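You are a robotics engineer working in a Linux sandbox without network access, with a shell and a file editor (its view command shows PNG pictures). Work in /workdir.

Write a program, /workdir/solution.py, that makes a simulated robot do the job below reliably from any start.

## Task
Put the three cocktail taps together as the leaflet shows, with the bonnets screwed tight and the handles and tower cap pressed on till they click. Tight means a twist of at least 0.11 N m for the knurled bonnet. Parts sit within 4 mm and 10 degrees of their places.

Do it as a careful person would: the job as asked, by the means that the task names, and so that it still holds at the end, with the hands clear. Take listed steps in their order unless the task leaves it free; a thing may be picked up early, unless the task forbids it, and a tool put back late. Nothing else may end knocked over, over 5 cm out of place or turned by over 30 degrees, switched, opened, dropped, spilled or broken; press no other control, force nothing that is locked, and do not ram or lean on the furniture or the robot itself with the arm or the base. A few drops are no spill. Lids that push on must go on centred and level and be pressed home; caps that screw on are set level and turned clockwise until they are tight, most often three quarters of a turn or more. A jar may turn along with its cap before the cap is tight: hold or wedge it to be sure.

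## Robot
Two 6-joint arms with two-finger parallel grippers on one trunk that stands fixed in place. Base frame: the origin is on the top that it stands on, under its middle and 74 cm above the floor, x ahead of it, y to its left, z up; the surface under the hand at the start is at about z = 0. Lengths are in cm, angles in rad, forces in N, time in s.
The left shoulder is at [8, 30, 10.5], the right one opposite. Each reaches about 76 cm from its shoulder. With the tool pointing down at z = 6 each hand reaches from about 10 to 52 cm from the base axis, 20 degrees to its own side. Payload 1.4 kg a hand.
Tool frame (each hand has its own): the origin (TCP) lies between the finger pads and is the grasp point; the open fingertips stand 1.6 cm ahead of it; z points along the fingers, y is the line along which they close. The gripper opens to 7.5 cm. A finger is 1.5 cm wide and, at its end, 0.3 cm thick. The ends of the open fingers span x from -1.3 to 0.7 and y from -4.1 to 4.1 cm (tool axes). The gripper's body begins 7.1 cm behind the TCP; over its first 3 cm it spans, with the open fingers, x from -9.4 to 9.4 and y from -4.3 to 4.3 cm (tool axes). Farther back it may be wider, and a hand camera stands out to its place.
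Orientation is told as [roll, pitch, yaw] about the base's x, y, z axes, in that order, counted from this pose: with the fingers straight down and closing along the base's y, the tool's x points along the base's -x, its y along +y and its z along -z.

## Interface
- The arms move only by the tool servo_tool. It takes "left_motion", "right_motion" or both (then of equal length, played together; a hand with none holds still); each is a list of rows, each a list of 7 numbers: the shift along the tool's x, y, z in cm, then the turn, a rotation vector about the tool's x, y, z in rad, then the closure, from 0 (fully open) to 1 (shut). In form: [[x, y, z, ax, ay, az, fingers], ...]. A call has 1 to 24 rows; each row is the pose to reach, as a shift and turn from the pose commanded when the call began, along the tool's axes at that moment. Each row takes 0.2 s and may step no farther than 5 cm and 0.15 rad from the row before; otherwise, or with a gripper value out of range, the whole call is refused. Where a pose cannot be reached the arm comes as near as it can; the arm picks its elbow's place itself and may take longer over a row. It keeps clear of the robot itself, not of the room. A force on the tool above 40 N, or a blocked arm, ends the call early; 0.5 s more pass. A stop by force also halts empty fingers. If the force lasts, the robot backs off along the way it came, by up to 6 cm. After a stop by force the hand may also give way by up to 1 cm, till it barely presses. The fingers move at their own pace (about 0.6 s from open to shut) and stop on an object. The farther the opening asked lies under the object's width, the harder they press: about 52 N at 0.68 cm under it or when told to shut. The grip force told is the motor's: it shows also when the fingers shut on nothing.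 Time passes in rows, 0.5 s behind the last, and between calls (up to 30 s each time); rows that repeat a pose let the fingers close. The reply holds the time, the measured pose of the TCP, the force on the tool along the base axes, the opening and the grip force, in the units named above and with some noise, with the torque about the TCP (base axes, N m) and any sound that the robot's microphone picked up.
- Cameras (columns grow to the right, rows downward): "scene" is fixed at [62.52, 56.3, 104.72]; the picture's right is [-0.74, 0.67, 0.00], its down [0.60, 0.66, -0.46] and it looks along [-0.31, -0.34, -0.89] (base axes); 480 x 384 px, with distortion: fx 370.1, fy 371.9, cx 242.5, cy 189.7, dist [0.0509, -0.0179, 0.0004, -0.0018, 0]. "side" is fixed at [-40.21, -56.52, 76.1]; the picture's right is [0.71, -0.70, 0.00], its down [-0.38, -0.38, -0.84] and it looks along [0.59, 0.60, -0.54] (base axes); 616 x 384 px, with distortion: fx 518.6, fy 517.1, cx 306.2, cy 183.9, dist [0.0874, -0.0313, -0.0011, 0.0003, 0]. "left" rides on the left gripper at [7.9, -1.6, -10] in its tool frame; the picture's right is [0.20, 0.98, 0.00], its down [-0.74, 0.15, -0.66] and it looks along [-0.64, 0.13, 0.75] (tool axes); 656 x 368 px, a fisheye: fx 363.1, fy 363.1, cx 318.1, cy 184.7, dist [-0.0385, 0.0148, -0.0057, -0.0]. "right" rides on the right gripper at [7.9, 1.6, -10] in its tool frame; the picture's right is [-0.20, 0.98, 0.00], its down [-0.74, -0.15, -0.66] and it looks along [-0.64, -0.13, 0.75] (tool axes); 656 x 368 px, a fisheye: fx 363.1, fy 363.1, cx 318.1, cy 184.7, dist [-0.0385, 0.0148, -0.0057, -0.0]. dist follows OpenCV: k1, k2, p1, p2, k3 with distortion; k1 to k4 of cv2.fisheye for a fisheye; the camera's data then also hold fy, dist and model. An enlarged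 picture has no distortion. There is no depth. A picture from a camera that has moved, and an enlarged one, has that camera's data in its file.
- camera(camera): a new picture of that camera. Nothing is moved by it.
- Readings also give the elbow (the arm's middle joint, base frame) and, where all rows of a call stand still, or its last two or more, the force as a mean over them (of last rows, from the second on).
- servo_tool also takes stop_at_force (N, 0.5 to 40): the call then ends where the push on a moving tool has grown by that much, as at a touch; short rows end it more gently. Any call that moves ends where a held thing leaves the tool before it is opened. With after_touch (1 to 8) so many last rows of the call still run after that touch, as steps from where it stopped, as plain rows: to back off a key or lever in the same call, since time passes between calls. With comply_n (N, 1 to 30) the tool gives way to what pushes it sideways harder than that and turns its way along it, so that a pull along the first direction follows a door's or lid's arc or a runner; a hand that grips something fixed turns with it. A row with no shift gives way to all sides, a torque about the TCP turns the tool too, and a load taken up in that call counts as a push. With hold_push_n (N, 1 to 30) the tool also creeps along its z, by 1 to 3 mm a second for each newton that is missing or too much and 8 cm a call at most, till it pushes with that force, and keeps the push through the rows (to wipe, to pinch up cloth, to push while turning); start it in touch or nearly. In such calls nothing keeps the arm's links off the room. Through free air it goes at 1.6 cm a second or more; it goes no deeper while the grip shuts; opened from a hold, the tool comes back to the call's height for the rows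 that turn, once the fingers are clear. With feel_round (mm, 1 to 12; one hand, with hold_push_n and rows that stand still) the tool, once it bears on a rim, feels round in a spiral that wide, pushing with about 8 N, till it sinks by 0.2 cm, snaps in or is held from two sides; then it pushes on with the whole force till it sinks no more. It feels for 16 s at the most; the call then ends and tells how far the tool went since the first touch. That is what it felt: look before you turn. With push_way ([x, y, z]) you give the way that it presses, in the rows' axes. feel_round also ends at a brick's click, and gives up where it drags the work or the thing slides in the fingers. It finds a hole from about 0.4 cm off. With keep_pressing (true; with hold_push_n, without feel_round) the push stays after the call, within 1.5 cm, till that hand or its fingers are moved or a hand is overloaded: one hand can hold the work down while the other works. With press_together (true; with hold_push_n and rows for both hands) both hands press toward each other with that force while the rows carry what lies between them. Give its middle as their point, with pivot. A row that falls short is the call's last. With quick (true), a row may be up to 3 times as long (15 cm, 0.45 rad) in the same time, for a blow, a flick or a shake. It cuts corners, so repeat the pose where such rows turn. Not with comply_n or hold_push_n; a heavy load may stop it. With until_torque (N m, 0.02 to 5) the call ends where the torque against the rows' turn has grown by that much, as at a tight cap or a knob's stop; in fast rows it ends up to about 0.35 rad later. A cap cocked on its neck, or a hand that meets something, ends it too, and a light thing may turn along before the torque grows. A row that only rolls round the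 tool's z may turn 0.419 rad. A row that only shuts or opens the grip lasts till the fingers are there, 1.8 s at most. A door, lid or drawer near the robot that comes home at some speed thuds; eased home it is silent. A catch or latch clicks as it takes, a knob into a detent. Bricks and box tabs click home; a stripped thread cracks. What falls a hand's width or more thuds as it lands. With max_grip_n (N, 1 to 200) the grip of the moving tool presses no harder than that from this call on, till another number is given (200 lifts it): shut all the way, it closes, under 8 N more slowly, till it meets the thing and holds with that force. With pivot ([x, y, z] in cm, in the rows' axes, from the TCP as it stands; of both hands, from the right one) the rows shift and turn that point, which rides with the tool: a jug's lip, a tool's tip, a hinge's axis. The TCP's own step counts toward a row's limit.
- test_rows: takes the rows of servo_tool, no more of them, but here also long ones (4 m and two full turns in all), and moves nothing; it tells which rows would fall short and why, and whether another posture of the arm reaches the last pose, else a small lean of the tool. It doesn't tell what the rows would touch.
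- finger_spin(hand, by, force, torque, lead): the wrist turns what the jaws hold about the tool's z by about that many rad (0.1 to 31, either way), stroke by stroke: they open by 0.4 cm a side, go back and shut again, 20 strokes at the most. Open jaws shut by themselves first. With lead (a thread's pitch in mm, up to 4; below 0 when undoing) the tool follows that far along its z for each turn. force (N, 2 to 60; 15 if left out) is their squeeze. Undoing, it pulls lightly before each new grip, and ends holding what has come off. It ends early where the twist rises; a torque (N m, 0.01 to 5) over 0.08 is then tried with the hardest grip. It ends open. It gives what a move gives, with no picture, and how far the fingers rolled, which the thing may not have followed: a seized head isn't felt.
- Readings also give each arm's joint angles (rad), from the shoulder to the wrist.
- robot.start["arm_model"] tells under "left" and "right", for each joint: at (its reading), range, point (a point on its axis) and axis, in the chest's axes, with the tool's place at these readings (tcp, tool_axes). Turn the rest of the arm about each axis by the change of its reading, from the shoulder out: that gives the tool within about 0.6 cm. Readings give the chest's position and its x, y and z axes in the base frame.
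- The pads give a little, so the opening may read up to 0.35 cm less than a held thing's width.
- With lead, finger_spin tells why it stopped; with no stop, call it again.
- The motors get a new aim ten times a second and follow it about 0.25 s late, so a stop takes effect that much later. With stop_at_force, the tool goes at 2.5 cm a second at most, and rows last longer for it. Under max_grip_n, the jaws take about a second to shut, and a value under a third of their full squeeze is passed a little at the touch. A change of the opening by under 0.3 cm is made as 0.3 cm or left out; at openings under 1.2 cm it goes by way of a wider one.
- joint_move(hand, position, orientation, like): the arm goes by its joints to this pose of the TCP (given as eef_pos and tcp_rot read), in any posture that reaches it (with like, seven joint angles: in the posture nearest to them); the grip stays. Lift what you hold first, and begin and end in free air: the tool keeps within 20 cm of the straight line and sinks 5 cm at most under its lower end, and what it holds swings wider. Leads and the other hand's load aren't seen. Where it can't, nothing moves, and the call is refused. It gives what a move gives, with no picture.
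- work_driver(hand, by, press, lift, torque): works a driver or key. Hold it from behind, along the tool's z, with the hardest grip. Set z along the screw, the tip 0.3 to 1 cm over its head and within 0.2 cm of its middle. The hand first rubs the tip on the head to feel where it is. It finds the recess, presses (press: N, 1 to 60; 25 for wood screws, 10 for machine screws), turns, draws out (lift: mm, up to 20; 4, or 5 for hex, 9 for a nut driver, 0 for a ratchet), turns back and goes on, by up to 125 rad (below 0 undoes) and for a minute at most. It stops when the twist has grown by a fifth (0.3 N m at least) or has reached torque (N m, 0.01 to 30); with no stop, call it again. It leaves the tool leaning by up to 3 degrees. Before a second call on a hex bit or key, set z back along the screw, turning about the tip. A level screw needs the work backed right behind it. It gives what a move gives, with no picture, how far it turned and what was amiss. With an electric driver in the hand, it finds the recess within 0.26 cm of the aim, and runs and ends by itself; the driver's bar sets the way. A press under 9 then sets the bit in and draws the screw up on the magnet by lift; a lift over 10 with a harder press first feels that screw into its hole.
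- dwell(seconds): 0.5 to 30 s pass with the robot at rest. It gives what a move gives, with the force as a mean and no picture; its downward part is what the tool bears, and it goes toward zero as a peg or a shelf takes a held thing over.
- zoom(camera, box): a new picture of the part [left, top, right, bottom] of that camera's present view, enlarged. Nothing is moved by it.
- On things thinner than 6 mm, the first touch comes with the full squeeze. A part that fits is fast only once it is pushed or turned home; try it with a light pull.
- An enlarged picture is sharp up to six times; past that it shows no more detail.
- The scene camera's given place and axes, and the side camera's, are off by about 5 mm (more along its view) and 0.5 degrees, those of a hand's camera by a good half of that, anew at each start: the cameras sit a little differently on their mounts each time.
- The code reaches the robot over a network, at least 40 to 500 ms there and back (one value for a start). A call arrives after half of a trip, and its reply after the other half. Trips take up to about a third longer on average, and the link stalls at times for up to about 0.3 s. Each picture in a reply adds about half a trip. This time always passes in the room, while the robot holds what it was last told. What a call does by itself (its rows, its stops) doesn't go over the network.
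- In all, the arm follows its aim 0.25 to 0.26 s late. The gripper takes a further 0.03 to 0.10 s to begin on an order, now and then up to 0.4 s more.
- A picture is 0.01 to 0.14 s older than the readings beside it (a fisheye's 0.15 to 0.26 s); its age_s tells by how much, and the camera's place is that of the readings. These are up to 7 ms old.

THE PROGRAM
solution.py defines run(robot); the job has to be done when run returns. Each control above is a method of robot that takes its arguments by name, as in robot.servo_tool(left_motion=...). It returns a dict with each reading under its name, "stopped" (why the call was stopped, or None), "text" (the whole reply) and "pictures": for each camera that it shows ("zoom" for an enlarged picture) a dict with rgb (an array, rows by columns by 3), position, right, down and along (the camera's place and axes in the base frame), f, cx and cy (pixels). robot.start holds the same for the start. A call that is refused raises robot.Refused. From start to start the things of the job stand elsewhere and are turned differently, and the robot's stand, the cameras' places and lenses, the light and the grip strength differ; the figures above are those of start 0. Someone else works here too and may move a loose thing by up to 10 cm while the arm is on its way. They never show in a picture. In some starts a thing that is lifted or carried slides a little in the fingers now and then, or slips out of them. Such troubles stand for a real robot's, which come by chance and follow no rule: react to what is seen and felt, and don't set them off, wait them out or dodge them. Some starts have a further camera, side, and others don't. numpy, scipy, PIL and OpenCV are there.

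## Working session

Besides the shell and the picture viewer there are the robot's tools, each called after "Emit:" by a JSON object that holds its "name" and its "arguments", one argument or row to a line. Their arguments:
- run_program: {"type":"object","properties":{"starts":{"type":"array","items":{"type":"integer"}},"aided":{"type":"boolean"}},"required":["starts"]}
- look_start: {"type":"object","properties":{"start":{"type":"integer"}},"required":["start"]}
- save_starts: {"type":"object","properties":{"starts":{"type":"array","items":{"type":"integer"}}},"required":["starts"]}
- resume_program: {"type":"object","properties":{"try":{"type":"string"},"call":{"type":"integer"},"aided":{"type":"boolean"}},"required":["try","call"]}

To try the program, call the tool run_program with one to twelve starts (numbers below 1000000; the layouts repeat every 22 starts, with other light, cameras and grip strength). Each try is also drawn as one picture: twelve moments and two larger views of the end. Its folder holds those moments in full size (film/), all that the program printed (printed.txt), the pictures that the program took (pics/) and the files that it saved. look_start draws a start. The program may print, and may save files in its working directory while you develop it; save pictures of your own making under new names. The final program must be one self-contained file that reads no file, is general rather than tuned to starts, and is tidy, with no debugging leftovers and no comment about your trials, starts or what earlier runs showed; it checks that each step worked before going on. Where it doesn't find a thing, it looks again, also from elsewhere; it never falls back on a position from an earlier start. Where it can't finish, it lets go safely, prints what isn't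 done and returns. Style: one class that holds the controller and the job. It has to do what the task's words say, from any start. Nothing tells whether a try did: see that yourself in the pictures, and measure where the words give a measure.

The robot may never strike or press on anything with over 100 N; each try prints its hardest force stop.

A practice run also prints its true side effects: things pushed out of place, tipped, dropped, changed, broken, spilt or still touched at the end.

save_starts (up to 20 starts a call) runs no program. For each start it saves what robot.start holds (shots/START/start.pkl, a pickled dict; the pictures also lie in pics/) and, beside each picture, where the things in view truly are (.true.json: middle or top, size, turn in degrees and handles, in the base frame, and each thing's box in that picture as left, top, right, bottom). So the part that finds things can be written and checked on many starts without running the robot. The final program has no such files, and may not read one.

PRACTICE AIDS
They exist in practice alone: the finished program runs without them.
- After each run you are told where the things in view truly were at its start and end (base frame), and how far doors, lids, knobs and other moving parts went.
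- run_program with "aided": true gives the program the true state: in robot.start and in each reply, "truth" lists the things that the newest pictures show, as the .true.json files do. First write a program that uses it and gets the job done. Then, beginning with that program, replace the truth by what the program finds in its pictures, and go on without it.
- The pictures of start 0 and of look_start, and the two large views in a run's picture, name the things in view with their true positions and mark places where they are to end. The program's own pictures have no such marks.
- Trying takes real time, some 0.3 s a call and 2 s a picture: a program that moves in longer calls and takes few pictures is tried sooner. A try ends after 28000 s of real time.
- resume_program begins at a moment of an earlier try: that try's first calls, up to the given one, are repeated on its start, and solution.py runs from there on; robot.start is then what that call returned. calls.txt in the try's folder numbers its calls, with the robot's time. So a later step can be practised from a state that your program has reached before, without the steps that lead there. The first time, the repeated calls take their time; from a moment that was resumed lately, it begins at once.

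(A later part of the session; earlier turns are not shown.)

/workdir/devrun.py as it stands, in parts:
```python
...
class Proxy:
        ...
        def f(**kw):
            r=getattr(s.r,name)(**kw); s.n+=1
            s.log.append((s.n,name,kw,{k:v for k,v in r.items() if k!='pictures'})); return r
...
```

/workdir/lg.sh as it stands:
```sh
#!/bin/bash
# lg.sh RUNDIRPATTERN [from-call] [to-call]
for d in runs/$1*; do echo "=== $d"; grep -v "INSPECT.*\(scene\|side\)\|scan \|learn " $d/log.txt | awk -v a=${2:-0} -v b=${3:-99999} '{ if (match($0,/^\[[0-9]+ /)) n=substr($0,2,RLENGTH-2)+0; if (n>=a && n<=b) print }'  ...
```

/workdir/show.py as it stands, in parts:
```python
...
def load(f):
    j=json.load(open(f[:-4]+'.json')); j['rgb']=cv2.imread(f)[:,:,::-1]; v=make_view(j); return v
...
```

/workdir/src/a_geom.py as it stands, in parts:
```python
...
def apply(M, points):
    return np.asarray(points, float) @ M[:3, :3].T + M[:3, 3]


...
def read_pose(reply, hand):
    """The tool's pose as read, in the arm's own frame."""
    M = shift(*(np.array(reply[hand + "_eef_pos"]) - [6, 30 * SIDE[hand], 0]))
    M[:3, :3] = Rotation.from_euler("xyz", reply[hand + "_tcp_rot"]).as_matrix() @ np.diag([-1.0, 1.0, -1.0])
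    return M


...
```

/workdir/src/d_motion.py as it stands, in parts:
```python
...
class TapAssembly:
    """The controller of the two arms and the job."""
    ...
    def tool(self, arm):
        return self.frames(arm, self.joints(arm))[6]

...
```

```bash
cd /workdir && W=220 ./lg.sh 044_start82 950 1000 | head -60; cat src/d_motion.py | sed -n 95,254p
```

```text
=== runs/044_start82
[951 2140s] stroke 10 (np.int64(9), False) [-0.08, 0.0, 0.04] true [58.3, 0.7, 19.7] [18.6, 20.8] 178.0 0
[955 2151s] stroke 10 (np.int64(9), False) [-0.07, -0.05, 0.02] true [58.3, 0.7, 19.7] [18.6, 20.8] 178.0 0
[960 2162s] stroke 10 (np.int64(9), False) [-0.04, 0.04, 0.03] true [58.3, 0.7, 19.7] [18.6, 20.8] 178.0 0
[964 2172s] stroke 10 (np.int64(9), False) [-0.09, 0.07, 0.04] true [58.3, 0.7, 19.7] [18.6, 20.8] 178.0 0
[965 2176s] > {} ['stopped in row 10 (left hand): the force on the tool passed its limit at 53 N (the readings are from after the stop); the commanded pose is now the measured one']
[966 2177s] > {'stop_at_force': 14} ['stopped in row 4 (left hand): FORCE']
[968 2182s] SETBACK the fingers closed on 0.0 cm, not on 2.9 cm true [58.3, 0.7, 19.7] [18.6, 20.8] 178.0 0
[968 2182s] checkpoint setback 2464
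[971 2186s] sight_place match 0.71 471 moved mm [1.3 -0.1 0.1] deg [0.1 0. -0.2]
[972 2186s] sight_on_tower match 0.62 91 moved mm [-0. 0.1 -4.4] deg [-0.4 0.3 0. ]
[972 2186s] SEEN bonnet True [-10.04 -0. 18.66] [-0.4 0.3 0. ] tilt 0.53 true [58.3, 0.7, 19.7] [18.6, 20.8] 178.0 0
[974 2189s] sight_place match 0.71 480 moved mm [1.5 -0.1 -0.6] deg [0.1 0.2 0.3]
[978 2196s] approach off mm [-0.9 -0.2 -0.8] deg [-0.1 0.1 0.1] F [3.1, -2.5, 1.1] T [-0.04, 0.04, 0.04] w 5.09 0.1
[980 2202s] stroke 10 (np.int64(9), False) [-0.05, 0.0, 0.04] true [58.3, 0.7, 19.7] [18.6, 20.8] 178.0 0
[984 2213s] stroke 10 (np.int64(9), False) [-0.11, 0.1, 0.05] true [58.3, 0.7, 19.7] [18.6, 20.8] 178.0 0
[988 2224s] stroke 10 (np.int64(9), False) [0.02, 0.02, 0.1] true [58.3, 0.7, 19.7] [18.6, 20.8] 178.0 0
[989 2227s] > {} ['stopped in row 10 (left hand): the force on the tool passed its limit at 52 N (the readings are from after the stop); the commanded pose is now the measured one']
[990 2229s] > {'stop_at_force': 14} ['stopped in row 3 (left hand): FORCE']
[991 2231s] > {} ['stopped in row 7 (left hand): the force on the tool passed its limit at 44 N (the readings are from after the stop); the commanded pose is now the measured one']
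[993 2234s] > {'hold_push_n': 3, 'until_torque': 0.15} ['stopped in row 3 (left hand): the torque grew by the amount asked; the commanded pose is now the measured one']
[994 2236s] stroke 10 (np.int64(4), True) [-0.06, 0.07, -0.03] true [42.7, 0.7, 19.7] [18.6, 20.8] -174.0 0
[998 2243s] > {'hold_push_n': 3, 'until_torque': 0.15} ['stopped in row 3 (left hand): the torque grew by the amount asked; the commanded pose is now the measured one']
[999 2246s] stroke 10 (np.int64(0), True) [0.05, 0.03, 0.16] true [42.7, 0.7, 19.7] [18.6, 20.8] -174.0 0

    def gaps(self, arm, q, width, load=None, but=(), finesse=1.0, alone=False):
        """For each posture, the arm's gaps to its joints' limits, to itself, to the room, to where things are unseen,
        to the things and to the other arm. The fingers' gaps count finesse times."""
        wrist = SHOULDER[0] + np.sin(q[:, 1:4].cumsum(1)) @ [UPPER_ARM, FOREARM, WRIST]
        spare = np.minimum(np.minimum(q - LIMITS[0], LIMITS[1] - q).min(1), 0.4 * q[:, 2] ** 2)
        gaps = np.tile(np.nan_to_num(np.minimum(150 * spare - 4, wrist - 4), nan=-9.0), (6, 1))
        ok = gaps[0] > -5
        if not ok.any():
            return gaps
        middles, radii = self.balls(arm, q[ok], width, load)
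        far = np.array([middles[..., 2], *np.full((3, *middles.shape[:2]), 99.0)])
        for i, S in [(0, S) for S in self.room] + [(1, S) for S in self.unseen]:
            far[i] = np.minimum(far[i], (middles @ S[:, :3].T - S[:, 3]).max(2))
        for thing in self.things:
            if thing.lost or thing is arm.held or any(thing is b for b in but):
                continue
            local = apply(inv(thing.pose), middles)
            lo, hi = BOUNDS[thing.kind]
            near = np.maximum(lo - local, local - hi).max(2) < radii + 3
            if near.any():
                far[2, near] = np.minimum(far[2, near], distance(local[near], SHAPES[thing.kind].solids))
        for other in self.arms:
            if other is not arm and not alone:
                their, sizes = self.balls(other, self.joints(other)[None], other.width, other.held)
                near = np.maximum(their[0].min(0) - middles, middles - their[0].max(0)).max(2) < 12
                far[3, near] = (cdist(middles[near], their[0]) - sizes - 2).min(1, initial=99)
        far -= radii
        far[..., :FINGER_BALLS] *= finesse
        upper = np.flatnonzero(radii == LINK_BALLS[1][0][3])
        hand = middles[:, FINGER_BALLS:upper[0], None] - middles[:, None, upper]
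        own = (norm(hand, axis=3) - radii[FINGER_BALLS:upper[0], None] - radii[upper]).min((1, 2))
        gaps[1:, ok] = [np.minimum(own, 2 * leeway(arm.name, q[ok]) - 0.3), *far.min(2)]
        return gaps

    def route(self, arm, start, goal):
        """Postures between which the arm goes freely from start to goal."""
        ends = np.array([start, goal])
        if not self.within_limits(goal):
            raise Setback("a pose is out of the %s arm's reach" % arm.name)
        slack = self.gaps(arm, ends, arm.width, arm.held) - 0.15
        slack = np.maximum(slack.min(0), np.minimum(slack, 0.5))
        barred = [q for q in arm.barred if not near_any(q, ends)]

        def blocked(q):
            need = np.minimum((slack[:, None] + 0.12 * norm((q[:, None] - ends) * LEVERS, axis=2)).min(2), 2.2)
            return (self.gaps(arm, q, arm.width, arm.held) < need).any(0) | near_any(q, barred)

        def free(path):
            return not blocked(spaced(path, 1.5)).any()

        def toll(q):
            """A way counts more where it raises or tips a load."""
            if not arm.held:
                return np.ones(len(q))
            load = self.frames(arm, np.vstack([ends, q]))[6] @ arm.held.grip
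            return 1 + np.maximum(load[2:, 2, 3] - load[:2, 2, 3].max() - 3, 0) / 3 \
                + 5 * norm(load[2:, :3, 2] - load[1, :3, 2], axis=1)

        def effort(path):
            q = spaced(path, 4)
            return norm(np.diff(q, axis=0) * LEVERS, axis=1) @ np.convolve(toll(q), (1, 1), "valid")

        if free(ends):
            return ends
        q, ways = ends, []
        for wide in (0.15, 0.3, *[0.6] * 14):
            more = self.scatter(arm, ends, wide)
            q = np.vstack([q, more[~blocked(more)]])
            path = cheapest_way(q, toll(q), free)
            ways += [] if path is None else [path]
            if ways and (toll(ways[-1]).max() < 2.5 or len(ways) > 7):
                break
        if not ways:
            raise Setback("no free way for the %s arm" % arm.name)
        path = min(ways, key=effort)
        least = effort(path)
        for _ in range(20 * len(path)):         # takes out detours, of all joints or of some
            q = spaced(path, 5)
            i, j = np.sort(self.random.choice(len(q), 2, replace=False))
            some = self.random.random(6) < self.random.choice((0.3, 1))
            part = np.where(some, np.linspace(q[i], q[j], j + 1 - i), q[i:j + 1])
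            other = np.vstack([q[:i], part, q[j + 1:]])
            if effort(other) < 0.98 * least and free(part):
                path, least = other, effort(other)
        return path

    def scatter(self, arm, ends, wide, count=1000):
        """Postures about the way between two. In many of them a load is only shifted and turned level."""
        share = self.random.uniform(-0.1, 1.1, (count, 1)).clip(0, 1)
        noise = self.random.normal(size=(count, 6)) * wide
        q = ends[0] + share * (ends[1] - ends[0]) + noise * self.random.random((count, 1)) * 1.5
        if arm.held:
            way = line(*self.frames(arm, ends)[6] @ arm.held.grip)
            way = way[(share[:, 0] * (len(way) - 1)).astype(int)]
            loads = turn(2, 2.5 * noise[:, 3]) @ way
            loads[:, :3, 3] = way[:, :3, 3] + noise[:, :3] * [22, 22, 6] + 2 * Z
            q = np.vstack([q[:count // 3], self.joints_for(arm, loads @ inv(arm.held.grip))])
        return q[np.isfinite(q).all(1)]

    # ------------------------------------------------------------ moving

    def call(self, name, **arguments):
        try:
            reply = getattr(self.robot, name)(**arguments)
        except self.robot.Refused as refusal:
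            raise Setback("the robot refused a call: %s" % refusal) from None
        if "t" in reply:
            self.reply = reply
            for arm in self.arms:
                arm.read = read_pose(reply, arm.name)
        self.sounds += [line for line in reply["text"].splitlines() if line.startswith("heard")]
        return reply

    def play(self, arm, poses, **options):
        """Sends poses in the arm's own frame as rows. Gives why the arm stopped short, if it did."""
        closure = 1 - (arm.width if arm.squeeze is None else arm.squeeze) / 7.5
        aim = arm.read
        poses = [P for A, B in zip([aim, *poses], poses) for P in line(A, B, 4.5, 0.145)[1:]]
        for i in range(0, len(poses), 24):
            rows = [[*map(float, untwist(inv(aim) @ P)), float(closure)] for P in poses[i:i + 24]]
            reply = self.call("servo_tool", **{arm.name + "_motion": rows}, **options)
            aim = poses[i:i + 24][-1]
            stop = reply["stopped"] or next((k for k in reply if "out of reach" in k), None)
            if arm.held and self.reply[arm.name + "_width"] < arm.held.hold.width / 2:
                thing, arm.held = arm.held, None
                thing.pose, thing.lost, thing.fell = shift(*(thing.pose + 2 * self.tool(arm))[:3, 3] / 3), True, True
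                raise Setback("the %s slipped out of the fingers" % thing.kind)
            if stop:
                return stop
        return None

    def travel(self, arm, goal):
        """Goes to a posture by a free way."""
        self.swing(arm, self.route(arm, self.joints(arm), goal))

    def swing(self, arm, path):
        q = spaced(path, 0.3)
        poses = chain(q)[6]
        steps = untwist(inv(poses[:-1]) @ poses[1:])
        way = np.r_[0, np.maximum(norm(steps[:, :3], axis=1) / 3.0, norm(steps[:, 3:], axis=1) / 0.11).cumsum()]
        marks = np.linspace(0, way[-1], 2 + int(way[-1]))[1:]
        rows = list(poses[np.searchsorted(way, marks - 1e-9)])
        stop = self.play(arm, rows + rows[-1:] * 2)
        if stop:
            ahead = norm((q - self.joints(arm)) * LEVERS, axis=1).argmin() + 12
            arm.barred.append(q[min(ahead, len(q) - 1)])
            raise Setback("the %s arm stopped on its way: %s" % (arm.name, stop))

    def slide(self, arm, goal, step=1.0, rest=2, **options):
        """Moves the tool straight to a pose in the world. Gives why it stopped short, if it did."""
        way = self.joints_for(arm, line(self.tool(arm), goal, 0.2))[1:]
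        end = next(filter(self.within_limits, way[::-1]), self.joints(arm))
        rows = list(line(arm.read, chain(end)[6], step, 0.06)[1:])
        return self.play(arm, rows + rows[-1:] * rest, **options) or "out of reach" * (not self.within_limits(way[-1]))

    def open_to(self, arm, width):
        if arm.squeeze is not None or abs(width - arm.width) > 0.05:
            arm.width, arm.squeeze = width, None
            self.play(arm, [arm.read] * 2)
```

```bash
cd /workdir && cat devrun.py | head -70; python3 - <<'E'
import pickle,numpy as np
L=pickle.load(open('runs/044_start82/log.pkl','rb'))
print(L.keys(), L['log'][900][:2], len(L['log'][900]))
for e in L['log']:
    if (955<=e[0]<=968 or 984<=e[0]<=994) and e[1]!='zoom':
        r=e[3] if len(e)>3 else None
        print(e[0],e[1],{k:(v if not isinstance(v,list) else len(v)) for k,v in e[2].items()}, r and (r.get('left_eef_pos'), r.get('left_joint angles'), r.get('left_wrist_force'), r.get('left_width')))
E
```

```text
import pickle,time,traceback
np.set_printoptions(suppress=True,precision=2,linewidth=200)
class Proxy:
    def __init__(s,r): s.r=r; s.start=r.start; s.Refused=r.Refused; s.log=[]; s.n=0
    def __getattr__(s,name):
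        def f(**kw):
            r=getattr(s.r,name)(**kw); s.n+=1
            s.log.append((s.n,name,kw,{k:v for k,v in r.items() if k!='pictures'})); return r
        return f
_fit=fit; FITS=[]
def fit(s,M,views,*a,**k):
    r=_fit(s,M,views,*a,**k)
    FITS.append(dict(n=getattr(views[0],'n',None),s=s,M0=M,M=r.pose,match=r.match,count=r.count,C=views[0].pose.copy(),screens=views[0].screens,who=sys._getframe(1).f_code.co_name)); return r
_track=track
def track(s,poses,view,*a,**k):
    n=len(FITS); r=_track(s,poses,view,*a,**k); del FITS[n:]; who=sys._getframe(1).f_code.co_name
    FITS.append(dict(n=getattr(view,'n',None),s=s,M0=poses[0],M=r.pose,match=r.match,count=r.count,C=view.pose.copy(),screens=view.screens,who=who))
    M0=poses[0]@a[2]; M=r.pose@a[2]
    if DEV and who!='inspect': DEV[0].say(who,'match',r.match,r.count,'moved mm',((M[:3,3]-M0[:3,3])*10).round(1),'deg',(untwist(M@inv(M0))[3:]/DEG).round(1))
    return r
import sys
DEV=[]; STATE=None
class Dev(TapAssembly):
    def __init__(s,robot):
        s.px=Proxy(robot); s.out=open('log.txt','w'); s.snaps=[]; s.t0=time.time()
        if STATE:
            import glob
            f=glob.glob('/workdir/runs/%s*/state_%d.pkl'%STATE)[0]
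            s.doubts=[]; vars(s).update(pickle.load(open(f,'rb'))); [vars(t).setdefault('shoved',False) for t in s.things]; s.robot=s.px; s.px.n=STATE[1]; s.call('dwell',seconds=.5)
        else: super().__init__(s.px)
    def truth(s,name):
        T=[t for t in next(e[3]['truth'] for e in s.px.log[::-1] if e[3].get('truth')) if name in t['name']]
        return [(s.stand@shift(*t['centre'][:2],t['foot_top_z'][0])@turn(2,(t['yaw']+90)*DEG),t) for t in T]
    drop=False; carrying=None
    def travel(s,arm,goal):
        s.carrying=arm if arm.held else None
        try: super().travel(arm,goal)
        finally: s.carrying=None
    def shove(s,thing,goal):
        t=time.time(); s.say('SHOVE',thing.kind,thing.pose[:3,3]); super().shove(thing,goal); s.say('shoved',thing.pose[:3,3],heading(thing.pose)/DEG,round(time.time()-t),*s.tr(thing))
    def find_again(s,thing):
        t=time.time(); s.say('FIND',thing.kind)
        try: super().find_again(thing)
        finally: s.say('FOUND' if not thing.lost else 'NOTFOUND',thing.kind,round(time.time()-t),*(() if thing.pose is None else (apply(inv(s.stand),middle_of(thing.kind,thing.pose)),'tilt',np.arccos(thing.pose[2,2])/DEG,*s.tr(thing))))
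    def call(s,name,**kw):
        if s.drop and s.carrying and name=='servo_tool':
            arm=s.carrying; key=arm.name+'_motion'; s.drop=False; rows=kw[key]
            k=int(s.random.integers(4,10) if s.random.random()<.75 else s.random.integers(4,max(len(rows)-2,5))); rows=[list(r) for r in rows[:k]]
            for r in rows[-2:]: r[6]=max(0.,1-(arm.held.hold.width+1.5)/7.5)
            super().call(name,**{key:rows}); s.say('DROP',arm.held.kind,k,s.pose_of(arm.held)[:3,3]); kw={key:[[0.]*6+[1.]]*5}
        r=super().call(name,**kw)
        if name!='zoom':
            r['text']=r['text'].replace('the force on the tool changed by as much as was asked','FORCE').replace("; the commanded pose now lies on the row's line, as far along as the tool got",'')
            x=[l for l in r['text'].split('\n') if not l.startswith(('left_','right_','chest','t:','head','stops so')) and 'joints allow' not in l]
            if x: s.say('   >',{k:v for k,v in kw.items() if 'motion' not in k and k!='push_way'},x)
        return r
    def off(s,arm,pose,tag=''):
        T=s.tool(arm); s.say(tag,'off mm',((T[:3,3]-pose[:3,3])*10).round(1),'deg',(untwist(T@inv(pose))[3:]/DEG).round(1),'F',s.reply[arm.name+'_wrist_force'],'T',s.reply[arm.name+'_ft_torque'],'w',s.reply[arm.name+'_width'],s.reply[arm.name+'_gripper_force'])
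    def approach(s,arm,pose,heights,tolerance):
        super().approach(arm,pose,heights,tolerance)
        if len(heights)>1: s.off(arm,shift(z=heights[-1])@pose,'approach')
    def say(s,*a):
        print(f"[{s.px.n} {s.reply['t']:.0f}s]",*[np.round(x,2) if isinstance(x,(float,np.floating)) else x for x in a],file=s.out); s.out.flush()
    def snap(s,arm,point,half):
        v=super().snap(arm,point,half); v.n=s.px.n
        s.snaps.append(dict(n=v.n,hand=arm.name,joints=v.joints,eye=arm.eye,flaws=arm.flaws,stand=s.stand,held=arm.held and (arm.held.kind,arm.held.grip))); return v
    def zoom(s,*a):
        v=super().zoom(*a); v.n=s.px.n; return v
    def inspect(s,camera,thing,*a):
dict_keys(['log', 'fits', 'snaps', 'arms', 'stand', 'things']) (901, 'zoom') 4
955 servo_tool {'left_motion': 11, 'hold_push_n': 3, 'until_torque': 0.15, 'push_way': 3} ([49.86, 1.45, 21.84], [0.394, 0.452, 0.0, 1.171, 0.695, 0.824, -0.597], [-6.6, 5.4, 3.6], 2.74)
956 servo_tool {'left_motion': 12} ([49.17, 0.55, 21.16], [0.719, 0.349, 0.0, 1.346, 0.522, 2.046, 0.356], [-3.1, 2.6, -1.6], 5.15)
957 servo_tool {'left_motion': 4, 'stop_at_force': 14} ([49.24, 0.44, 21.84], [0.717, 0.349, 0.0, 1.325, 0.534, 2.042, 0.367], [-0.8, 0.9, -2.0], 5.15)
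958 servo_tool {'left_motion': 3} ([49.08, 0.53, 21.79], [0.717, 0.344, 0.0, 1.332, 0.534, 2.04, 0.368], [2.8, -2.6, 1.3], 5.15)
959 servo_tool {'left_motion': 3, 'max_grip_n': 25} ([49.02, 0.43, 21.85], [0.719, 0.342, 0.0, 1.33, 0.536, 2.039, 0.372], [-1.9, 1.4, -0.4], 2.81)
960 servo_tool {'left_motion': 11, 'hold_push_n': 3, 'until_torque': 0.15, 'push_way': 3} ([49.83, 1.52, 21.59], [0.393, 0.45, 0.0, 1.183, 0.688, 0.82, -0.597], [-3.1, 4.8, 6.6], 2.81)
961 servo_tool {'left_motion': 12} ([49.35, 0.5, 21.07], [0.717, 0.353, 0.0, 1.349, 0.51, 2.047, 0.351], [-2.3, 3.7, -1.7], 5.11)
962 servo_tool {'left_motion': 4, 'stop_at_force': 14} ([49.11, 0.49, 21.72], [0.717, 0.349, 0.0, 1.325, 0.541, 2.039, 0.372], [1.1, -1.1, -0.1], 5.11)
963 servo_tool {'left_motion': 3, 'max_grip_n': 25} ([49.09, 0.44, 21.76], [0.717, 0.344, 0.0, 1.333, 0.534, 2.035, 0.374], [3.5, -3.8, 2.2], 2.81)
964 servo_tool {'left_motion': 11, 'hold_push_n': 3, 'until_torque': 0.15, 'push_way': 3} ([49.84, 1.42, 21.47], [0.396, 0.45, 0.0, 1.187, 0.682, 0.826, -0.595], [-6.0, 6.4, 6.1], 2.81)
965 servo_tool {'left_motion': 12} ([48.6, 2.33, 20.8], [0.616, 0.265, 0.0, 1.449, 0.487, 1.672, -0.086], [0.8, 5.0, 5.5], 4.7)
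966 servo_tool {'left_motion': 11, 'stop_at_force': 14} ([48.27, 3.71, 20.49], [0.635, 0.269, 0.0, 1.433, 0.548, 1.81, 0.0], [0.2, 1.0, 0.9], 5.08)
967 servo_tool {'left_motion': 9} ([47.49, 4.9, 20.1], [0.707, 0.312, 0.0, 1.377, 0.661, 2.126, 0.244], [-13.3, 24.5, 14.1], 4.88)
968 servo_tool {'left_motion': 3, 'max_grip_n': 25} ([48.64, 1.84, 20.28], [0.717, 0.333, 0.0, 1.382, 0.545, 2.082, 0.36], [-1.3, 4.6, 3.8], 0.0)
984 servo_tool {'left_motion': 11, 'hold_push_n': 3, 'until_torque': 0.15, 'push_way': 3} ([49.88, 1.29, 21.68], [0.4, 0.464, 0.0, 1.154, 0.71, 0.831, -0.597], [-6.3, 5.6, 4.6], 2.75)
985 servo_tool {'left_motion': 12} ([49.26, 0.46, 21.49], [0.717, 0.346, 0.0, 1.344, 0.515, 2.039, 0.347], [1.2, -0.5, 1.1], 5.15)
986 servo_tool {'left_motion': 4, 'stop_at_force': 14} ([49.23, 0.36, 22.22], [0.717, 0.354, 0.0, 1.3, 0.555, 2.037, 0.365], [-3.0, 3.2, -1.8], 5.15)
987 servo_tool {'left_motion': 3, 'max_grip_n': 25} ([49.19, 0.37, 22.17], [0.719, 0.353, 0.0, 1.306, 0.552, 2.04, 0.368], [2.8, -2.0, 2.3], 2.81)
988 servo_tool {'left_motion': 11, 'hold_push_n': 3, 'until_torque': 0.15, 'push_way': 3} ([49.97, 1.15, 21.87], [0.398, 0.459, 0.0, 1.162, 0.691, 0.82, -0.593], [-5.8, 4.1, 5.9], 2.74)
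989 servo_tool {'left_motion': 12} ([49.29, 1.86, 21.04], [0.604, 0.276, 0.0, 1.443, 0.452, 1.623, -0.134], [0.7, 5.3, 0.1], 4.97)
990 servo_tool {'left_motion': 11, 'stop_at_force': 14} ([49.39, 1.96, 21.17], [0.604, 0.278, 0.0, 1.438, 0.457, 1.625, -0.162], [2.0, 4.6, 1.0], 5.08)
991 servo_tool {'left_motion': 12} ([49.32, 1.75, 21.31], [0.621, 0.286, 0.0, 1.419, 0.476, 1.651, -0.206], [-3.0, 5.0, -1.2], 4.79)
992 servo_tool {'left_motion': 3, 'max_grip_n': 25} ([48.86, 1.5, 21.11], [0.625, 0.284, 0.0, 1.421, 0.485, 1.651, -0.143], [0.4, -0.6, 3.8], 2.74)
993 servo_tool {'left_motion': 13, 'hold_push_n': 3, 'until_torque': 0.15, 'push_way': 3} ([48.57, 1.33, 21.07], [0.632, 0.283, 0.0, 1.419, 0.494, 1.658, -0.124], [-3.6, 3.7, -0.2], 2.66)
994 servo_tool {'left_motion': 6} ([48.7, 1.91, 21.08], [0.567, 0.267, 0.0, 1.442, 0.485, 1.457, -0.269], [-4.4, 4.8, 7.1], 2.48)
```

```bash
cd /workdir && W=200 ./lg.sh 044_start82 0 420 | grep -i "shove\|prod\|push\|FOUND\|SETBACK\|> " | head -60; W=200 ./lg.sh 044_start97 0 260 | grep -i "shove\|prod\|push\|FOUND\|SETBACK\|> " | head -50
```

```text
[85 150s] SHOVE tray [-22.65 28.56 0. ]
[85 150s] prod left [-20.8 20.45 1.65] z [0.34 0.67 -0.66]
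[97 188s] shoved [-26.1 23.54 0. ] -0.66 34 true [74.7, 17.4, 1.1] [0.0, 2.2] -173.0 0
[104 206s] FOUND tray 16 [75.45 16.8 0.83] tilt 0.64 true [74.7, 17.4, 1.1] [0.0, 2.2] -173.0 0
[128 247s] prod left [-20.93 0.53 3.24] z [0.44 0.27 -0.85]
[141 277s] SHOVE grate [-4.07 28.5 0. ]
[141 277s] prod left [-9.99 19.95 2.57] z [0.58 0.67 -0.46]
[151 334s] shoved [-9.11 27.03 0. ] 135.13 163 true [79.0, -0.1, 1.6] [0.0, 3.2] 146.0 0
[163 369s] FOUND grate 45 [79.62 -0.54 1.4 ] tilt 0.13 true [79.0, -0.1, 1.6] [0.0, 3.2] 146.0 0
[163 369s] SHOVE grate [-9.29 28.65 -0.17]
[163 369s] prod left [-17.14 21.94 2.43] z [0.52 0.59 -0.61]
[178 441s] shoved [-19.28 22.26 -0.17] 138.73 141 true [73.5, 9.5, 1.6] [0.0, 3.2] 145.0 0
[184 457s] FOUND grate 21 [74.36 9.28 1.57] tilt 0.32 true [73.5, 9.5, 1.6] [0.0, 3.2] 145.0 0
[184 457s] SHOVE grate [-19.08 23.35 -0.01]
[184 457s] prod left [-27.36 17.12 2.48] z [0.17 0.62 -0.77]
[196 518s] shoved [-22.69 16.9 -0.01] 165.54 72 true [66.7, 11.1, 1.6] [0.0, 3.2] 151.0 0
[203 540s] FOUND grate 25 [67.37 10.59 1.7 ] tilt 0.4 true [66.7, 11.1, 1.6] [0.0, 3.2] 151.0 0
[203 540s] SHOVE grate [-20.36 16.34 0.13]
[203 540s] prod left [-27.88 9.26 2.69] z [0.17 0.62 -0.77]
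[214 584s] shoved [-27.47 6.98 0.13] 160.67 47 true [56.9, 16.6, 1.6] [0.0, 3.2] 152.0 0
[220 601s] FOUND grate 21 [57.48 16.17 1.47] tilt 0.52 true [56.9, 16.6, 1.6] [0.0, 3.2] 152.0 0
[220 601s] SHOVE grate [-25.9 6.42 -0.11]
[220 601s] prod left [-32.64 -1.72 2.3 ] z [0.31 0.02 -0.95]
[231 638s] shoved [-23.87 4.08 -0.11] -175.95 40 true [54.7, 12.7, 1.6] [0.0, 3.2] 176.0 0
[237 654s] FOUND grate 22 [55.31 12.32 1.56] tilt 0.49 true [54.7, 12.7, 1.6] [0.0, 3.2] 176.0 0
[256 691s] > {'stop_at_force': 8} ['stopped in row 3 (left hand): FORCE']
[262 699s] prod right [-12.35 -16.22 5.37] z [-0.13 0.48 -0.87]
[303 793s] prod right [-0.16 0.28 22.99] z [-0.38 0.66 -0.64]
[310 805s] push [0.49 -0.69 23.32] [-0.38 0.66 -0.65] [-2.2, -0.8, 2.1] true [50.5, -9.3, 20.6] [19.1, 22.0] -158.0 0
[311 807s] push [0.48 -0.86 23.08] [-0.38 0.66 -0.65] [-1.9, 0.0, 8.3] true [50.5, -9.3, 20.6] [19.1, 22.0] -158.0 0
[312 808s] push [0.32 -0.68 22.87] [-0.38 0.66 -0.65] [-1.0, -0.4, 13.2] true [50.5, -9.3, 20.6] [19.1, 22.0] -158.0 0
[313 809s] push [0.37 -0.73 22.32] [-0.38 0.66 -0.65] [0.7, -0.2, 20.4] true [50.5, -9.3, 20.5] [19.0, 22.1] -158.0 2
[314 811s] > {} ['heard: snap']
[314 811s] push [0.55 -0.91 21.74] [-0.38 0.65 -0.66] [-1.5, -0.3, 21.3] true [50.5, -9.3, 20.5] [19.0, 21.9] -158.0 0
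[315 813s] push [0.38 -0.75 23.42] [-0.38 0.67 -0.64] [3.7, 0.8, 1.7] true [50.5, -9.3, 20.5] [19.0, 21.9] -158.0 0
[68 133s] SHOVE tray [-21.6 28.73 0. ]
[68 133s] prod left [-20.25 19.18 1.65] z [0.34 0.67 -0.66]
[78 162s] shoved [-21.51 25.73 0. ] 1.71 27 true [76.1, 12.0, 1.1] [0.0, 2.2] -179.0 0
[84 176s] FOUND tray 14 [77.37 12.1 0.86] tilt 0.98 true [76.1, 12.0, 1.1] [0.0, 2.2] -179.0 0
[108 215s] prod left [-21.46 0.41 2.68] z [0.44 0.27 -0.85]
[122 246s] prod right [-12.66 -13.11 2.56] z [-0.3 0.5 -0.81]
[137 286s] SHOVE grate [-6.99 28.19 0. ]
[137 286s] prod left [-7.05 17.95 2.59] z [0.63 0.58 -0.52]
[148 345s] shoved [-11.31 27.97 0. ] -26.95 108 true [79.8, 4.2, 1.6] [0.0, 3.2] 177.0 0
[156 366s] FOUND grate 31 [80.55 4.45 1.82] tilt 0.4 true [79.8, 4.2, 1.6] [0.0, 3.2] 177.0 0
[156 366s] SHOVE grate [-13.65 29.54 0.25]
[156 366s] prod left [-17.09 19.78 2.77] z [0.38 0.66 -0.64]
[168 427s] shoved [-20.63 21.81 0.25] -26.21 73 true [79.8, 4.3, 1.6] [0.0, 3.2] 177.0 0
[174 441s] FOUND grate 18 [80.55 4.82 1.79] tilt 0.3 true [79.8, 4.3, 1.6] [0.0, 3.2] 177.0 0
[174 441s] SHOVE grate [-14.03 29.54 0.21]
[174 441s] prod left [-17.5 19.8 2.77] z [0.38 0.66 -0.64]
[186 502s] shoved [-21.05 21.83 0.21] -26.41 74 true [79.8, 4.4, 1.6] [0.0, 3.2] 176.0 0
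[192 520s] FOUND grate 20 [80.55 4.82 1.74] tilt 0.35 true [79.8, 4.4, 1.6] [0.0, 3.2] 176.0 0
[192 520s] SHOVE grate [-14.02 29.54 0.16]
[192 520s] prod left [-17.57 19.82 2.69] z [0.38 0.66 -0.64]
[204 581s] shoved [-21.09 21.88 0.16] -26.83 69 true [79.8, 4.5, 1.6] [0.0, 3.2] 176.0 0
[210 598s] FOUND grate 21 [80.47 4.82 1.73] tilt 0.33 true [79.8, 4.5, 1.6] [0.0, 3.2] 176.0 0
[210 598s] SHOVE grate [-14.03 29.45 0.15]
[210 598s] prod left [-17.64 19.76 2.74] z [0.38 0.66 -0.64]
[221 658s] shoved [-21.16 21.85 0.15] -27.24 69 true [79.8, 4.5, 1.6] [0.0, 3.2] 176.0 0
[227 672s] FOUND grate 19 [80.49 4.87 1.7 ] tilt 0.3 true [79.8, 4.5, 1.6] [0.0, 3.2] 176.0 0
[227 672s] SHOVE grate [-14.07 29.48 0.13]
[227 672s] prod left [-17.74 19.81 2.67] z [0.38 0.66 -0.64]
[239 732s] shoved [-21.23 21.91 0.13] -27.53 68 true [79.8, 4.5, 1.6] [0.0, 3.2] 176.0 0
[246 752s] FOUND grate 23 [80.62 4.89 1.8 ] tilt 0.41 true [79.8, 4.5, 1.6] [0.0, 3.2] 176.0 0
[246 752s] SHOVE grate [-14.1 29.61 0.22]
[246 752s] prod left [-17.77 19.94 2.75] z [0.38 0.66 -0.64]
[257 810s] shoved [-21.26 22.04 0.22] -27.58 64 true [79.8, 4.6, 1.6] [0.0, 3.2] 176.0 0
```

```bash
cd /workdir && sed -n 70,140p devrun.py; cat x6.py x9.py x10.py; sed -n 1,94p src/d_motion.py
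```

```text
    def inspect(s,camera,thing,*a):
        r=super().inspect(camera,thing,*a); s.say('INSPECT',thing.kind,camera.name,'sure' if r.sure else 'no','match',r.match,'paint',r.paint,'share',r.share,'own',r.own,'n',r.count,'at',r.pose[:3,3],heading(r.pose)/DEG,'tilt',np.arccos(r.pose[2,2])/DEG); return r
    def tr(s,thing):
        T=next((e[3]['truth'] for e in s.px.log[::-1] if e[3].get('truth')),[]); p=apply(inv(s.stand)@s.pose_of(thing),BOUNDS[thing.kind].mean(0))
        T=[t for t in T if NAMES[next(k for k in NAMES if k in t['name'])]==thing.kind]
        if T: t=min(T,key=lambda t:norm(t['centre']-p)); return 'true',t['centre'],t['foot_top_z'],t['yaw'],t['tilt']
        return ('?',)
    def fetch(s,arm,thing,hold):
        s.say('fetch',thing.kind,arm.name,'tilt',np.arccos(-hold.pose[2,2])/DEG,'w',hold.width,hold.out); super().fetch(arm,thing,hold); s.off(arm,s.tool(arm),'lifted')
    def release(s,arm,pose):
        t=arm.held; s.off(arm,pose@inv(t.grip),'release'); s.say('   ',*s.tr(t)); super().release(arm,pose)
    def press_home(s,thing):
        s.pressing=thing
        try: super().press_home(thing)
        finally: s.pressing=None; s.say('pressed',*s.tr(thing))
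    def slide(s,arm,goal,*a,**k):
        r=super().slide(arm,goal,*a,**k)
        if k.get('stop_at_force',99)<=10 and arm.held: s.off(arm,goal,'  low'); s.say('       ',*s.tr(arm.held))
        return r
    def shift_aim(s,arm,old,new):
        r=super().shift_aim(arm,old,new); s.say('   push',s.tool(arm)[:3,3],s.tool(arm)[:3,2],s.reply[arm.name+'_wrist_force'],*s.tr(s.pressing)); return r
    def sight_place(s,arm,*a):
        super().sight_place(arm,*a)
        if arm.held and arm.held.kind not in FLAT: s.say('CROSS',arm.held.kind,arm.name,'hand',apply(inv(s.stand)@s.pose_of(arm.held),BOUNDS[arm.held.kind].mean(0)),'z',s.tool(arm)[:2,2],*s.tr(arm.held))
    def stroke(s,arm,poses,axis):
        r=super().stroke(arm,poses,axis); s.say('   stroke',len(poses),r,s.reply[arm.name+'_ft_torque'],*s.tr(Record(kind='bonnet',pose=shift(*s.tool(arm)[:3,3])))); return r
    def reach_for(s,arm,thing,pose,opening):
        if opening==0: s.say('  prod',arm.name,apply(pose,1.5*Z),'z',pose[:3,2])
        return super().reach_for(arm,thing,pose,opening)
    def route(s,arm,a,b):
        t=time.time(); p=super().route(arm,a,b); L=norm(np.diff(p,axis=0)*LEVERS,axis=1).sum(); D=norm((b-a)*LEVERS)
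        if arm.held:
            P=s.frames(arm,spaced(p,3))[6]@arm.held.grip; s.say('carry',arm.held.kind,round(D),round(L),'top',P[:,2,3].max(),'tilt',np.arccos(P[:,2,2].min())/DEG,'cpu',round(time.time()-t,1))
        elif L>D+50 or time.time()-t>8: s.say('detour',arm.name,round(D),round(L),len(p),round(time.time()-t,1))
        return p
    def nudge(s,thing,goal):
        a=thing.pose.copy(); s.say('nudge',goal); r=super().nudge(thing,goal); s.say('nudged',r,(thing.pose-a)[:3,3],heading(inv(a)@thing.pose)/DEG); return r
    def sight_long(s,thing,goal):
        r=super().sight_long(thing,goal); s.say('SEEN',thing.kind,r,thing.pose[:3,3],'up',thing.pose[:2,2]/DEG,'yaw',heading(thing.pose)/DEG,*s.tr(thing)); return r
    def sight_on_tower(s,arm,thing):
        r=super().sight_on_tower(arm,thing); s.say('SEEN',thing.kind,r,thing.pose[:3,3],(untwist(thing.pose)[3:]/DEG).round(1),'tilt',np.arccos(thing.pose[2,2])/DEG,*s.tr(thing)); return r
    def scan(s,view,thing,count):
        r=super().scan(view,thing,count); s.say('SCAN' if thing.fell else 'scan',view.n,view.camera.name,thing.kind,len(r)); return r
    def report(s,e):
        if type(e) is not RuntimeError: s.say(traceback.format_exc())
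        s.say('SETBACK',e,*(s.tr(s.piece) if s.piece else ())); print(s.px.n,e); s.checkpoint('setback')
    def learn(s,arm,view,seen,truly,doubt):
        super().learn(arm,view,seen,truly,doubt); s.say('learn',arm.name,seen.match,untwist(inv(truly)@seen.pose)*np.r_[1,1,1,[1/DEG]*3])
    def dump(s):
        arms=[{k:v for k,v in vars(a).items() if k!='lens'} for a in s.arms]
        pickle.dump(dict(log=s.px.log,fits=FITS,snaps=s.snaps,arms=arms,stand=s.stand,things=s.things),open('log.pkl','wb'))
    def checkpoint(s,tag):
        st={k:v for k,v in vars(s).items() if k not in('robot','px','out','snaps','t0','reply','persist')}
        pickle.dump(st,open(f'state_{s.px.n}.pkl','wb')); s.say('checkpoint',tag,round(time.time()-s.t0))
def run(robot):
    d=Dev(robot); DEV.append(d)
    try: experiment(d)
    except Exception: d.say(traceback.format_exc()); print(traceback.format_exc()[-600:])
    d.dump(); print('calls',d.px.n,'real',round(time.time()-d.t0))
NAMES={'drip tray':'tray','drip grate':'grate','negroni':'red','spritz':'orange','mojito':'green','lever':'lever','bush':'bush','bonnet':'bonnet','handle':'handle','cap':'cap'}
def tower_truth(d,zmin=15):
    T=next(e[3]['truth'] for e in d.px.log[::-1] if e[3].get('truth'))
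    d.say('TRUTH',[(t['name'].split()[-1],t['centre'],t['foot_top_z'],t['yaw'],t['tilt']) for t in T if t['centre'][2]>zmin])
def pick_of(d,kind,i=0): return [t for t in d.things if t.kind==kind and t.pose[2,3]<10][i]
def carry(d,thing,goal):
    arm,hold=d.choose_grip(thing,goal); d.say(thing.kind,arm.name,np.arccos(-hold[2,2])/DEG)
    d.fetch(arm,thing,hold); d.off(arm,d.tool(arm),'lifted'); d.checkpoint('held')
    pose=d.hover(arm,goal); d.checkpoint('over'); return arm,pose
def experiment(d):
    if not STATE: assert d.persist(d.get_ready,3) and d.persist(d.survey,4); d.checkpoint('ready')
    def go(n):
        for step in STEPS:
            step=[(k,g) for k,g in step if any(k==k2 and norm((g-g2)[:3,3])<1 for k2,g2 in d.todo)]
            for kind,goal in (d.best_order(step) if len(step)>1 else step):
                d.say('STEP',kind,goal[:3,3]); d.mount(kind,goal); d.checkpoint('done '+kind)
    d.persist(go,1); d.persist(d.stand_back,4); print('LEFT',[k for k,g in d.todo])
STATE=('037_start76',429)
def experiment(d):
    def go(n):
        for kind,goal in d.todo[:1]:
            d.say('STEP',kind,goal[:3,3]); d.mount(kind,goal); d.checkpoint('done '+kind)
        # the fallen one next
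    d.persist(go,1)
    for t in d.things:
        if t.kind=='handle' and not t.done: 
            m=d.plan(t,d.todo[-1][1]); d.say('plan',t.pose[:3,3],t.lost,t.tumbled,m.value,m.final)
    print('LEFT',[k for k,g in d.todo])
def experiment(d):
    if not STATE: assert d.persist(d.get_ready,3) and d.persist(d.survey,4); d.checkpoint('ready')
    persist=d.persist; d.persist=lambda f,n:persist(f,min(n,6))
    d.random=np.random.default_rng(int(abs(d.stand[0,3])*1000)); dead=set()
    for step in STEPS:
        step=[(k,g) for k,g in step if any(k==k2 and norm((g-g2)[:3,3])<1 for k2,g2 in d.todo)]
        for kind,goal in (d.best_order(step) if len(step)>1 else step):
            tap=round(goal[1,3]) if kind in TAP_PARTS else kind
            if tap in dead or kind=='grate' and 'tray' in dead: continue
            d.drop=True; d.say('STEP',kind,goal[:3,3])
            if d.persist(lambda n:d.mount(kind,goal),1): d.checkpoint('done '+kind)
            else:
                d.drop=False; d.say('FAILED',kind); print('FAILED',kind); d.persist(d.stand_back,4); dead.add(tap); d.piece=None
                d.things=[t for t in d.things if not (t.lost and t.kind==kind)]
    d.drop=False; d.persist(d.stand_back,4); print('LEFT',[k for k,g in d.todo])


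Setback = RuntimeError      # a step did not go as planned and has to be tried anew
TROUBLES = (Setback, ValueError)


class TapAssembly:
    """The controller of the two arms and the job."""

    def __init__(self, robot):
        self.robot = robot
        self.reply = robot.start
        self.random = np.random.default_rng(0)
        self.sounds = []
        self.stand = np.eye(4)      # the robot's base frame in the world
        self.cameras = [Record(name=name, lens=picture)
                        for name, picture in robot.start["pictures"].items() if name not in SIDE]
        self.things = []
        self.piece = None           # the thing that is being mounted
        self.todo = sum(STEPS, [])
        self.room = []
        self.unseen = []            # where things may stand that are not found yet
        self.doubts = []            # finds that have shown only once: (thing, its pose before, the sight)
        self.arms = []
        for hand in SIDE:
            arm = Record(name=hand, lens=robot.start["pictures"][hand], width=7.5, squeeze=None, held=None,
                         flaws=USUAL_FLAWS, sights=[], drift=np.eye(4), barred=[])
            arm.read = read_pose(robot.start, hand)
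            arm.eye = inv(self.footing(arm) @ arm.read) @ make_view(arm.lens).pose      # the camera in the tool frame
            self.arms.append(arm)

    # ------------------------------------------------------------ where the arms truly are

    @staticmethod
    def footing(arm):
        return shift(6, 30 * SIDE[arm.name])

    def foot(self, arm, flaws):
        return arm.drift @ self.stand @ self.footing(arm) @ twist(flaws[:6])

    @staticmethod
    def bend(q, flaws):
        """How far the joints truly stand from their readings: offsets, and sag under the links' weight."""
        return np.r_[0, flaws[6:11]] + gravity_torques(q) @ (np.eye(4, 6, 1) * flaws[11:, None])

    def frames(self, arm, q, flaws=None):
        flaws = arm.flaws if flaws is None else flaws
        foot = self.foot(arm, flaws)
        return [foot @ F for F in chain(q + self.bend(q, flaws))]

    @staticmethod
    def joints(arm):
        return solve_joints(arm.read)

    @staticmethod
    def within_limits(q):
        return bool(((q > LIMITS[0] - 0.005) & (q < LIMITS[1] + 0.005)).all())

    def tool(self, arm):
        return self.frames(arm, self.joints(arm))[6]

    def joints_for(self, arm, poses):
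        """The readings at which the tool truly stands at these poses."""
        true = q = solve_joints(inv(self.foot(arm, arm.flaws)) @ poses)
        for _ in range(2):
            q = true - self.bend(q, arm.flaws)
        return q

    def learn(self, arm, view, seen, truly, doubt):
        """Refits the arm's flaws, given that a thing that truly stands at a pose, within doubt, was seen."""
        cover = inv(seen.info + np.diag([0.01] * 3 + [1.0] * 3)) + np.diag(np.square(doubt))
        arm.sights.append((view.joints, inv(self.frames(arm, view.joints)[6]) @ seen.pose, inv(truly),
                           inv(np.linalg.cholesky(cover))))
        q, in_tool, back, weight = (np.array(v) for v in zip(*arm.sights))

        def misfit(flaws):
            off = weight @ untwist(back @ self.frames(arm, q, flaws)[6] @ in_tool)[..., None]
            return np.r_[off.ravel(), (flaws - USUAL_FLAWS) / FLAW_SPREAD]

        arm.flaws = least_squares(misfit, arm.flaws, x_scale=FLAW_SPREAD, loss="soft_l1", f_scale=2, max_nfev=20).x

    # ------------------------------------------------------------ keeping clear

    def balls(self, arm, q, width, load=None):
        """Middles (posture, ball, xyz) and radii of the balls that make up an arm and its load."""
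        F = self.frames(arm, q)
        groups = [(6, hand_balls(arm.name, width))] + [(i, np.array(b)) for i, b in LINK_BALLS.items()]
        if load is not None:
            points = HULLS[load.kind]
            cell = max(np.ptp(points, axis=0).max() / 12, 0.7)
            points = apply(load.grip, points[np.unique(np.round(points / cell), axis=0, return_index=True)[1]])
            groups.append((6, np.c_[points, np.full(len(points), 0.1)]))
        middles = [b[:, :3] @ np.swapaxes(F[i][:, :3, :3], 1, 2) + F[i][:, None, :3, 3] for i, b in groups]
        return np.concatenate(middles, 1), np.concatenate([b[:, 3] for _, b in groups])
```

```bash
cd /workdir && cat > q1.py <<'E'
import sys
from dev import *
def show(run,a,b,cp):
    L=pickle.load(open(f'runs/{run}/log.pkl','rb'))
    d=TapAssembly.__new__(TapAssembly); vars(d).update(pickle.load(open(f'runs/{run}/state_{cp}.pkl','rb')))
    arm=d.arms[0]
    for e in L['log']:
        if a<=e[0]<=b and e[1]!='zoom':
            r=e[3]; arm.read=read_pose(r,'left'); T=inv(d.stand)@d.tool(arm)
            g=[t for t in r.get('truth',[]) if 'grate' in t['name']]
            print(e[0],{k:(v if not isinstance(v,list) else len(v)) for k,v in e[2].items()},'tip',apply(T,1.5*Z).round(2),'z',T[:3,2].round(2),'y',T[:3,1].round(2),r['left_wrist_force'],r['stopped'] and r['stopped'][:40],g and (g[0]['centre'],g[0]['yaw']))
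np.set_printoptions(suppress=True,linewidth=200)
import glob
print(sorted(int(f.split('_')[-1][:-4]) for f in glob.glob('runs/044_start97/state*'))[:5])
show('044_start97',137,186,sorted(int(f.split('_')[-1][:-4]) for f in glob.glob('runs/044_start97/state*'))[1])
show('044_start82',141,196,sorted(int(f.split('_')[-1][:-4]) for f in glob.glob('runs/044_start82/state*'))[1])
E
cat dev.py | head -30; OMP_NUM_THREADS=1 python3 q1.py
```

```text
import json,re,pickle,glob,sys,time
import numpy as np, cv2
np.set_printoptions(suppress=True,precision=3,linewidth=190)
def params(): return json.load(open('/workdir/params.json'))
def subst(src,par,nd=3): return re.sub(r'\$(\w+)',lambda m:repr(round(float(par[m.group(1)]),nd)),src)
def source(f): return open('/workdir/src/'+f).read()
exec(source('a_geom.py')+source('b_vision.py'))
def shapes(par=None):
    g=dict(globals()); exec(subst(source('c_shapes.py'),par or params(),6),g); return g
exec(subst(source('c_shapes.py'),params()))
from tile import tile
def draw(s,M,view,im=None,k=1,col=(0,255,0),gamma=.7,spacing=5):
    if im is None: im=cv2.resize((255*(np.clip(view.rgb[:,:,::-1],0,255)/255)**gamma).astype(np.uint8),None,fx=k,fy=k,interpolation=cv2.INTER_CUBIC)
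    for p in outline(s,M,view,spacing)[2]: cv2.circle(im,tuple(np.round(((p+.5)*k-.5)*16).astype(int)),14,col,-1,cv2.LINE_AA,4)
    return im
def pinhole(p,f=None,size=None):
    """remap a start picture to a pinhole one"""
    H,W=p['rgb'].shape[:2]; f=f or p['f']; w,h=size or (W,H); K=np.array([[p['f'],0,p['cx']],[0,p.get('fy',p['f']),p['cy']],[0,0,1]]); N=np.array([[f,0,w/2],[0,f,h/2],[0,0,1]])
    if p.get('model')=='fisheye': m=cv2.fisheye.initUndistortRectifyMap(K,np.array(p['dist']),np.eye(3),N,(w,h),cv2.CV_32FC1)
    else: m=cv2.initUndistortRectifyMap(K,np.array(p.get('dist',[0.]*5)),np.eye(3),N,(w,h),cv2.CV_32FC1)
    return dict(p,rgb=cv2.remap(np.ascontiguousarray(p['rgb']),*m,cv2.INTER_CUBIC,borderMode=cv2.BORDER_REPLICATE),f=f,cx=w/2,cy=h/2)
def refine(groups,free,sched=(3,3,2,2,1.5,1.5,1,1,.8,.8),pw=20,save=True):
    """groups: Records with M, items=[(maker(g)->shape, view)], spread, pivot(optional)"""
    par=params(); n=len(free)
    for G in groups: G.M0=G.M.copy(); G.pivot=getattr(G,'pivot',np.eye(4))
    for sg in sched:
        g0=shapes(par); gs=[shapes({**par,f:par[f]+1e-4}) for f in free]
        A=np.zeros((n,n)); b=np.zeros(n); keep=[]
        for G in groups:
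            rows=[]
[68, 137, 437, 766, 1064]Traceback (most recent call last):
  File "/workdir/q1.py", line 15, in <module>
    show('044_start97',137,186,sorted(int(f.split('_')[-1][:-4]) for f in glob.glob('runs/044_start97/state*'))[1])
    ~~~~^^^^^^^^^^^^^^^^^^^^^^^^^^^^^^^^^^^^^^^^^^^^^^^^^^^^^^^^^^^^^^^^^^^^^^^^^^^^^^^^^^^^^^^^^^^^^^^^^^^^^^^^^^^
  File "/workdir/q1.py", line 5, in show
    d=TapAssembly.__new__(TapAssembly); vars(d).update(pickle.load(open(f'runs/{run}/state_{cp}.pkl','rb')))
      ^^^^^^^^^^^
NameError: name 'TapAssembly' is not defined
```

```bash
cd /workdir && head -20 st5.py; cat build.py; cat ed.py
```

```text
from study3 import *
def truthworld(S,tower=(50.5,-9.3,-90)):
    d=world('035_start53'); d.doubts=[]; old=d.stand; d.stand=inv(shift(*tower[:2])@turn(2,tower[2]*DEG))
    d.room=d.room[:2]+moved(d.stand@inv(old),d.room[2:]); d.sounds=[]
    for a in d.arms: a.flaws=USUAL_FLAWS; a.sights=[]
    T=truths(S,d.stand); rack=T[-1].pose
    if rack[0,0]<0: rack=rack@turn(2,np.pi)
    d.things=d.things[:2]+[thing_at('rack',rack)]
    for t in T[:-1]:
        if t.kind in BADGES: d.things+=[thing_at(k,shift(*t.pose[:2,3],1.4)@turn(2,heading(rack))@shift(x,0,z)) for k,x,z in ((t.kind,0,0),('handle',5.2,0),('lever',-5.2,-.9))]
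        elif t.kind not in('handle','lever'): d.things.append(thing_at(t.kind,levelled(t.pose,0)))
    if sum(t.kind=='bonnet' for t in d.things)<3: d.things.append(thing_at('bonnet',d.stand@shift(12,17.6)))
    return d
def shoves(d,kind,goal):
    t=next(t for t in d.things if t.kind==kind and not t.done); B=inv(d.stand)
    def push(thing,p,f):
        tip=apply(B@p.begin,1.5*Z); print('   push',p.arm.name,'drag' if p.way[2] else 'side','tip',tip.round(1),'r %.1f'%norm(tip[:2]-d.footing(p.arm)[:2,3]),'z',(B@p.begin)[:3,2].round(2),'way',(B[:3,:3]@p.move).round(1),'v %.1f'%p.value,'q',d.joints_for(p.arm,p.begin).round(2),end=' ')
    d.push=push
    for n in range(9):
        t0=time.time(); m=d.plan(t,goal)
import sys,re,json,glob
par=json.load(open('/workdir/params.json'))
src=''.join(open(f).read() for f in sorted(glob.glob('/workdir/src/*.py')))
src=re.sub(r'\$(\w+)',lambda m:repr(round(float(par[m.group(1)]),2)),src)
for f in sys.argv[1:]: src+='\n'+open('/workdir/'+f).read()
open('/workdir/solution.py','w').write(src); compile(src,'solution.py','exec'); print(src.count('\n'),'lines')
def sub(f,*pairs):
    f='/workdir/'+f; s=open(f).read()
    for a,b in pairs:
        assert s.count(a)==1,(a,s.count(a)); s=s.replace(a,b)
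    open(f,'w').write(s)
def swap(f,start,end,new):
    f='/workdir/'+f; s=open(f).read(); assert s.count(start)==1,(start,s.count(start)); i=s.index(start); j=s.index(end,i+len(start)) if end else len(s)
    open(f,'w').write(s[:i]+new+s[j:])
```

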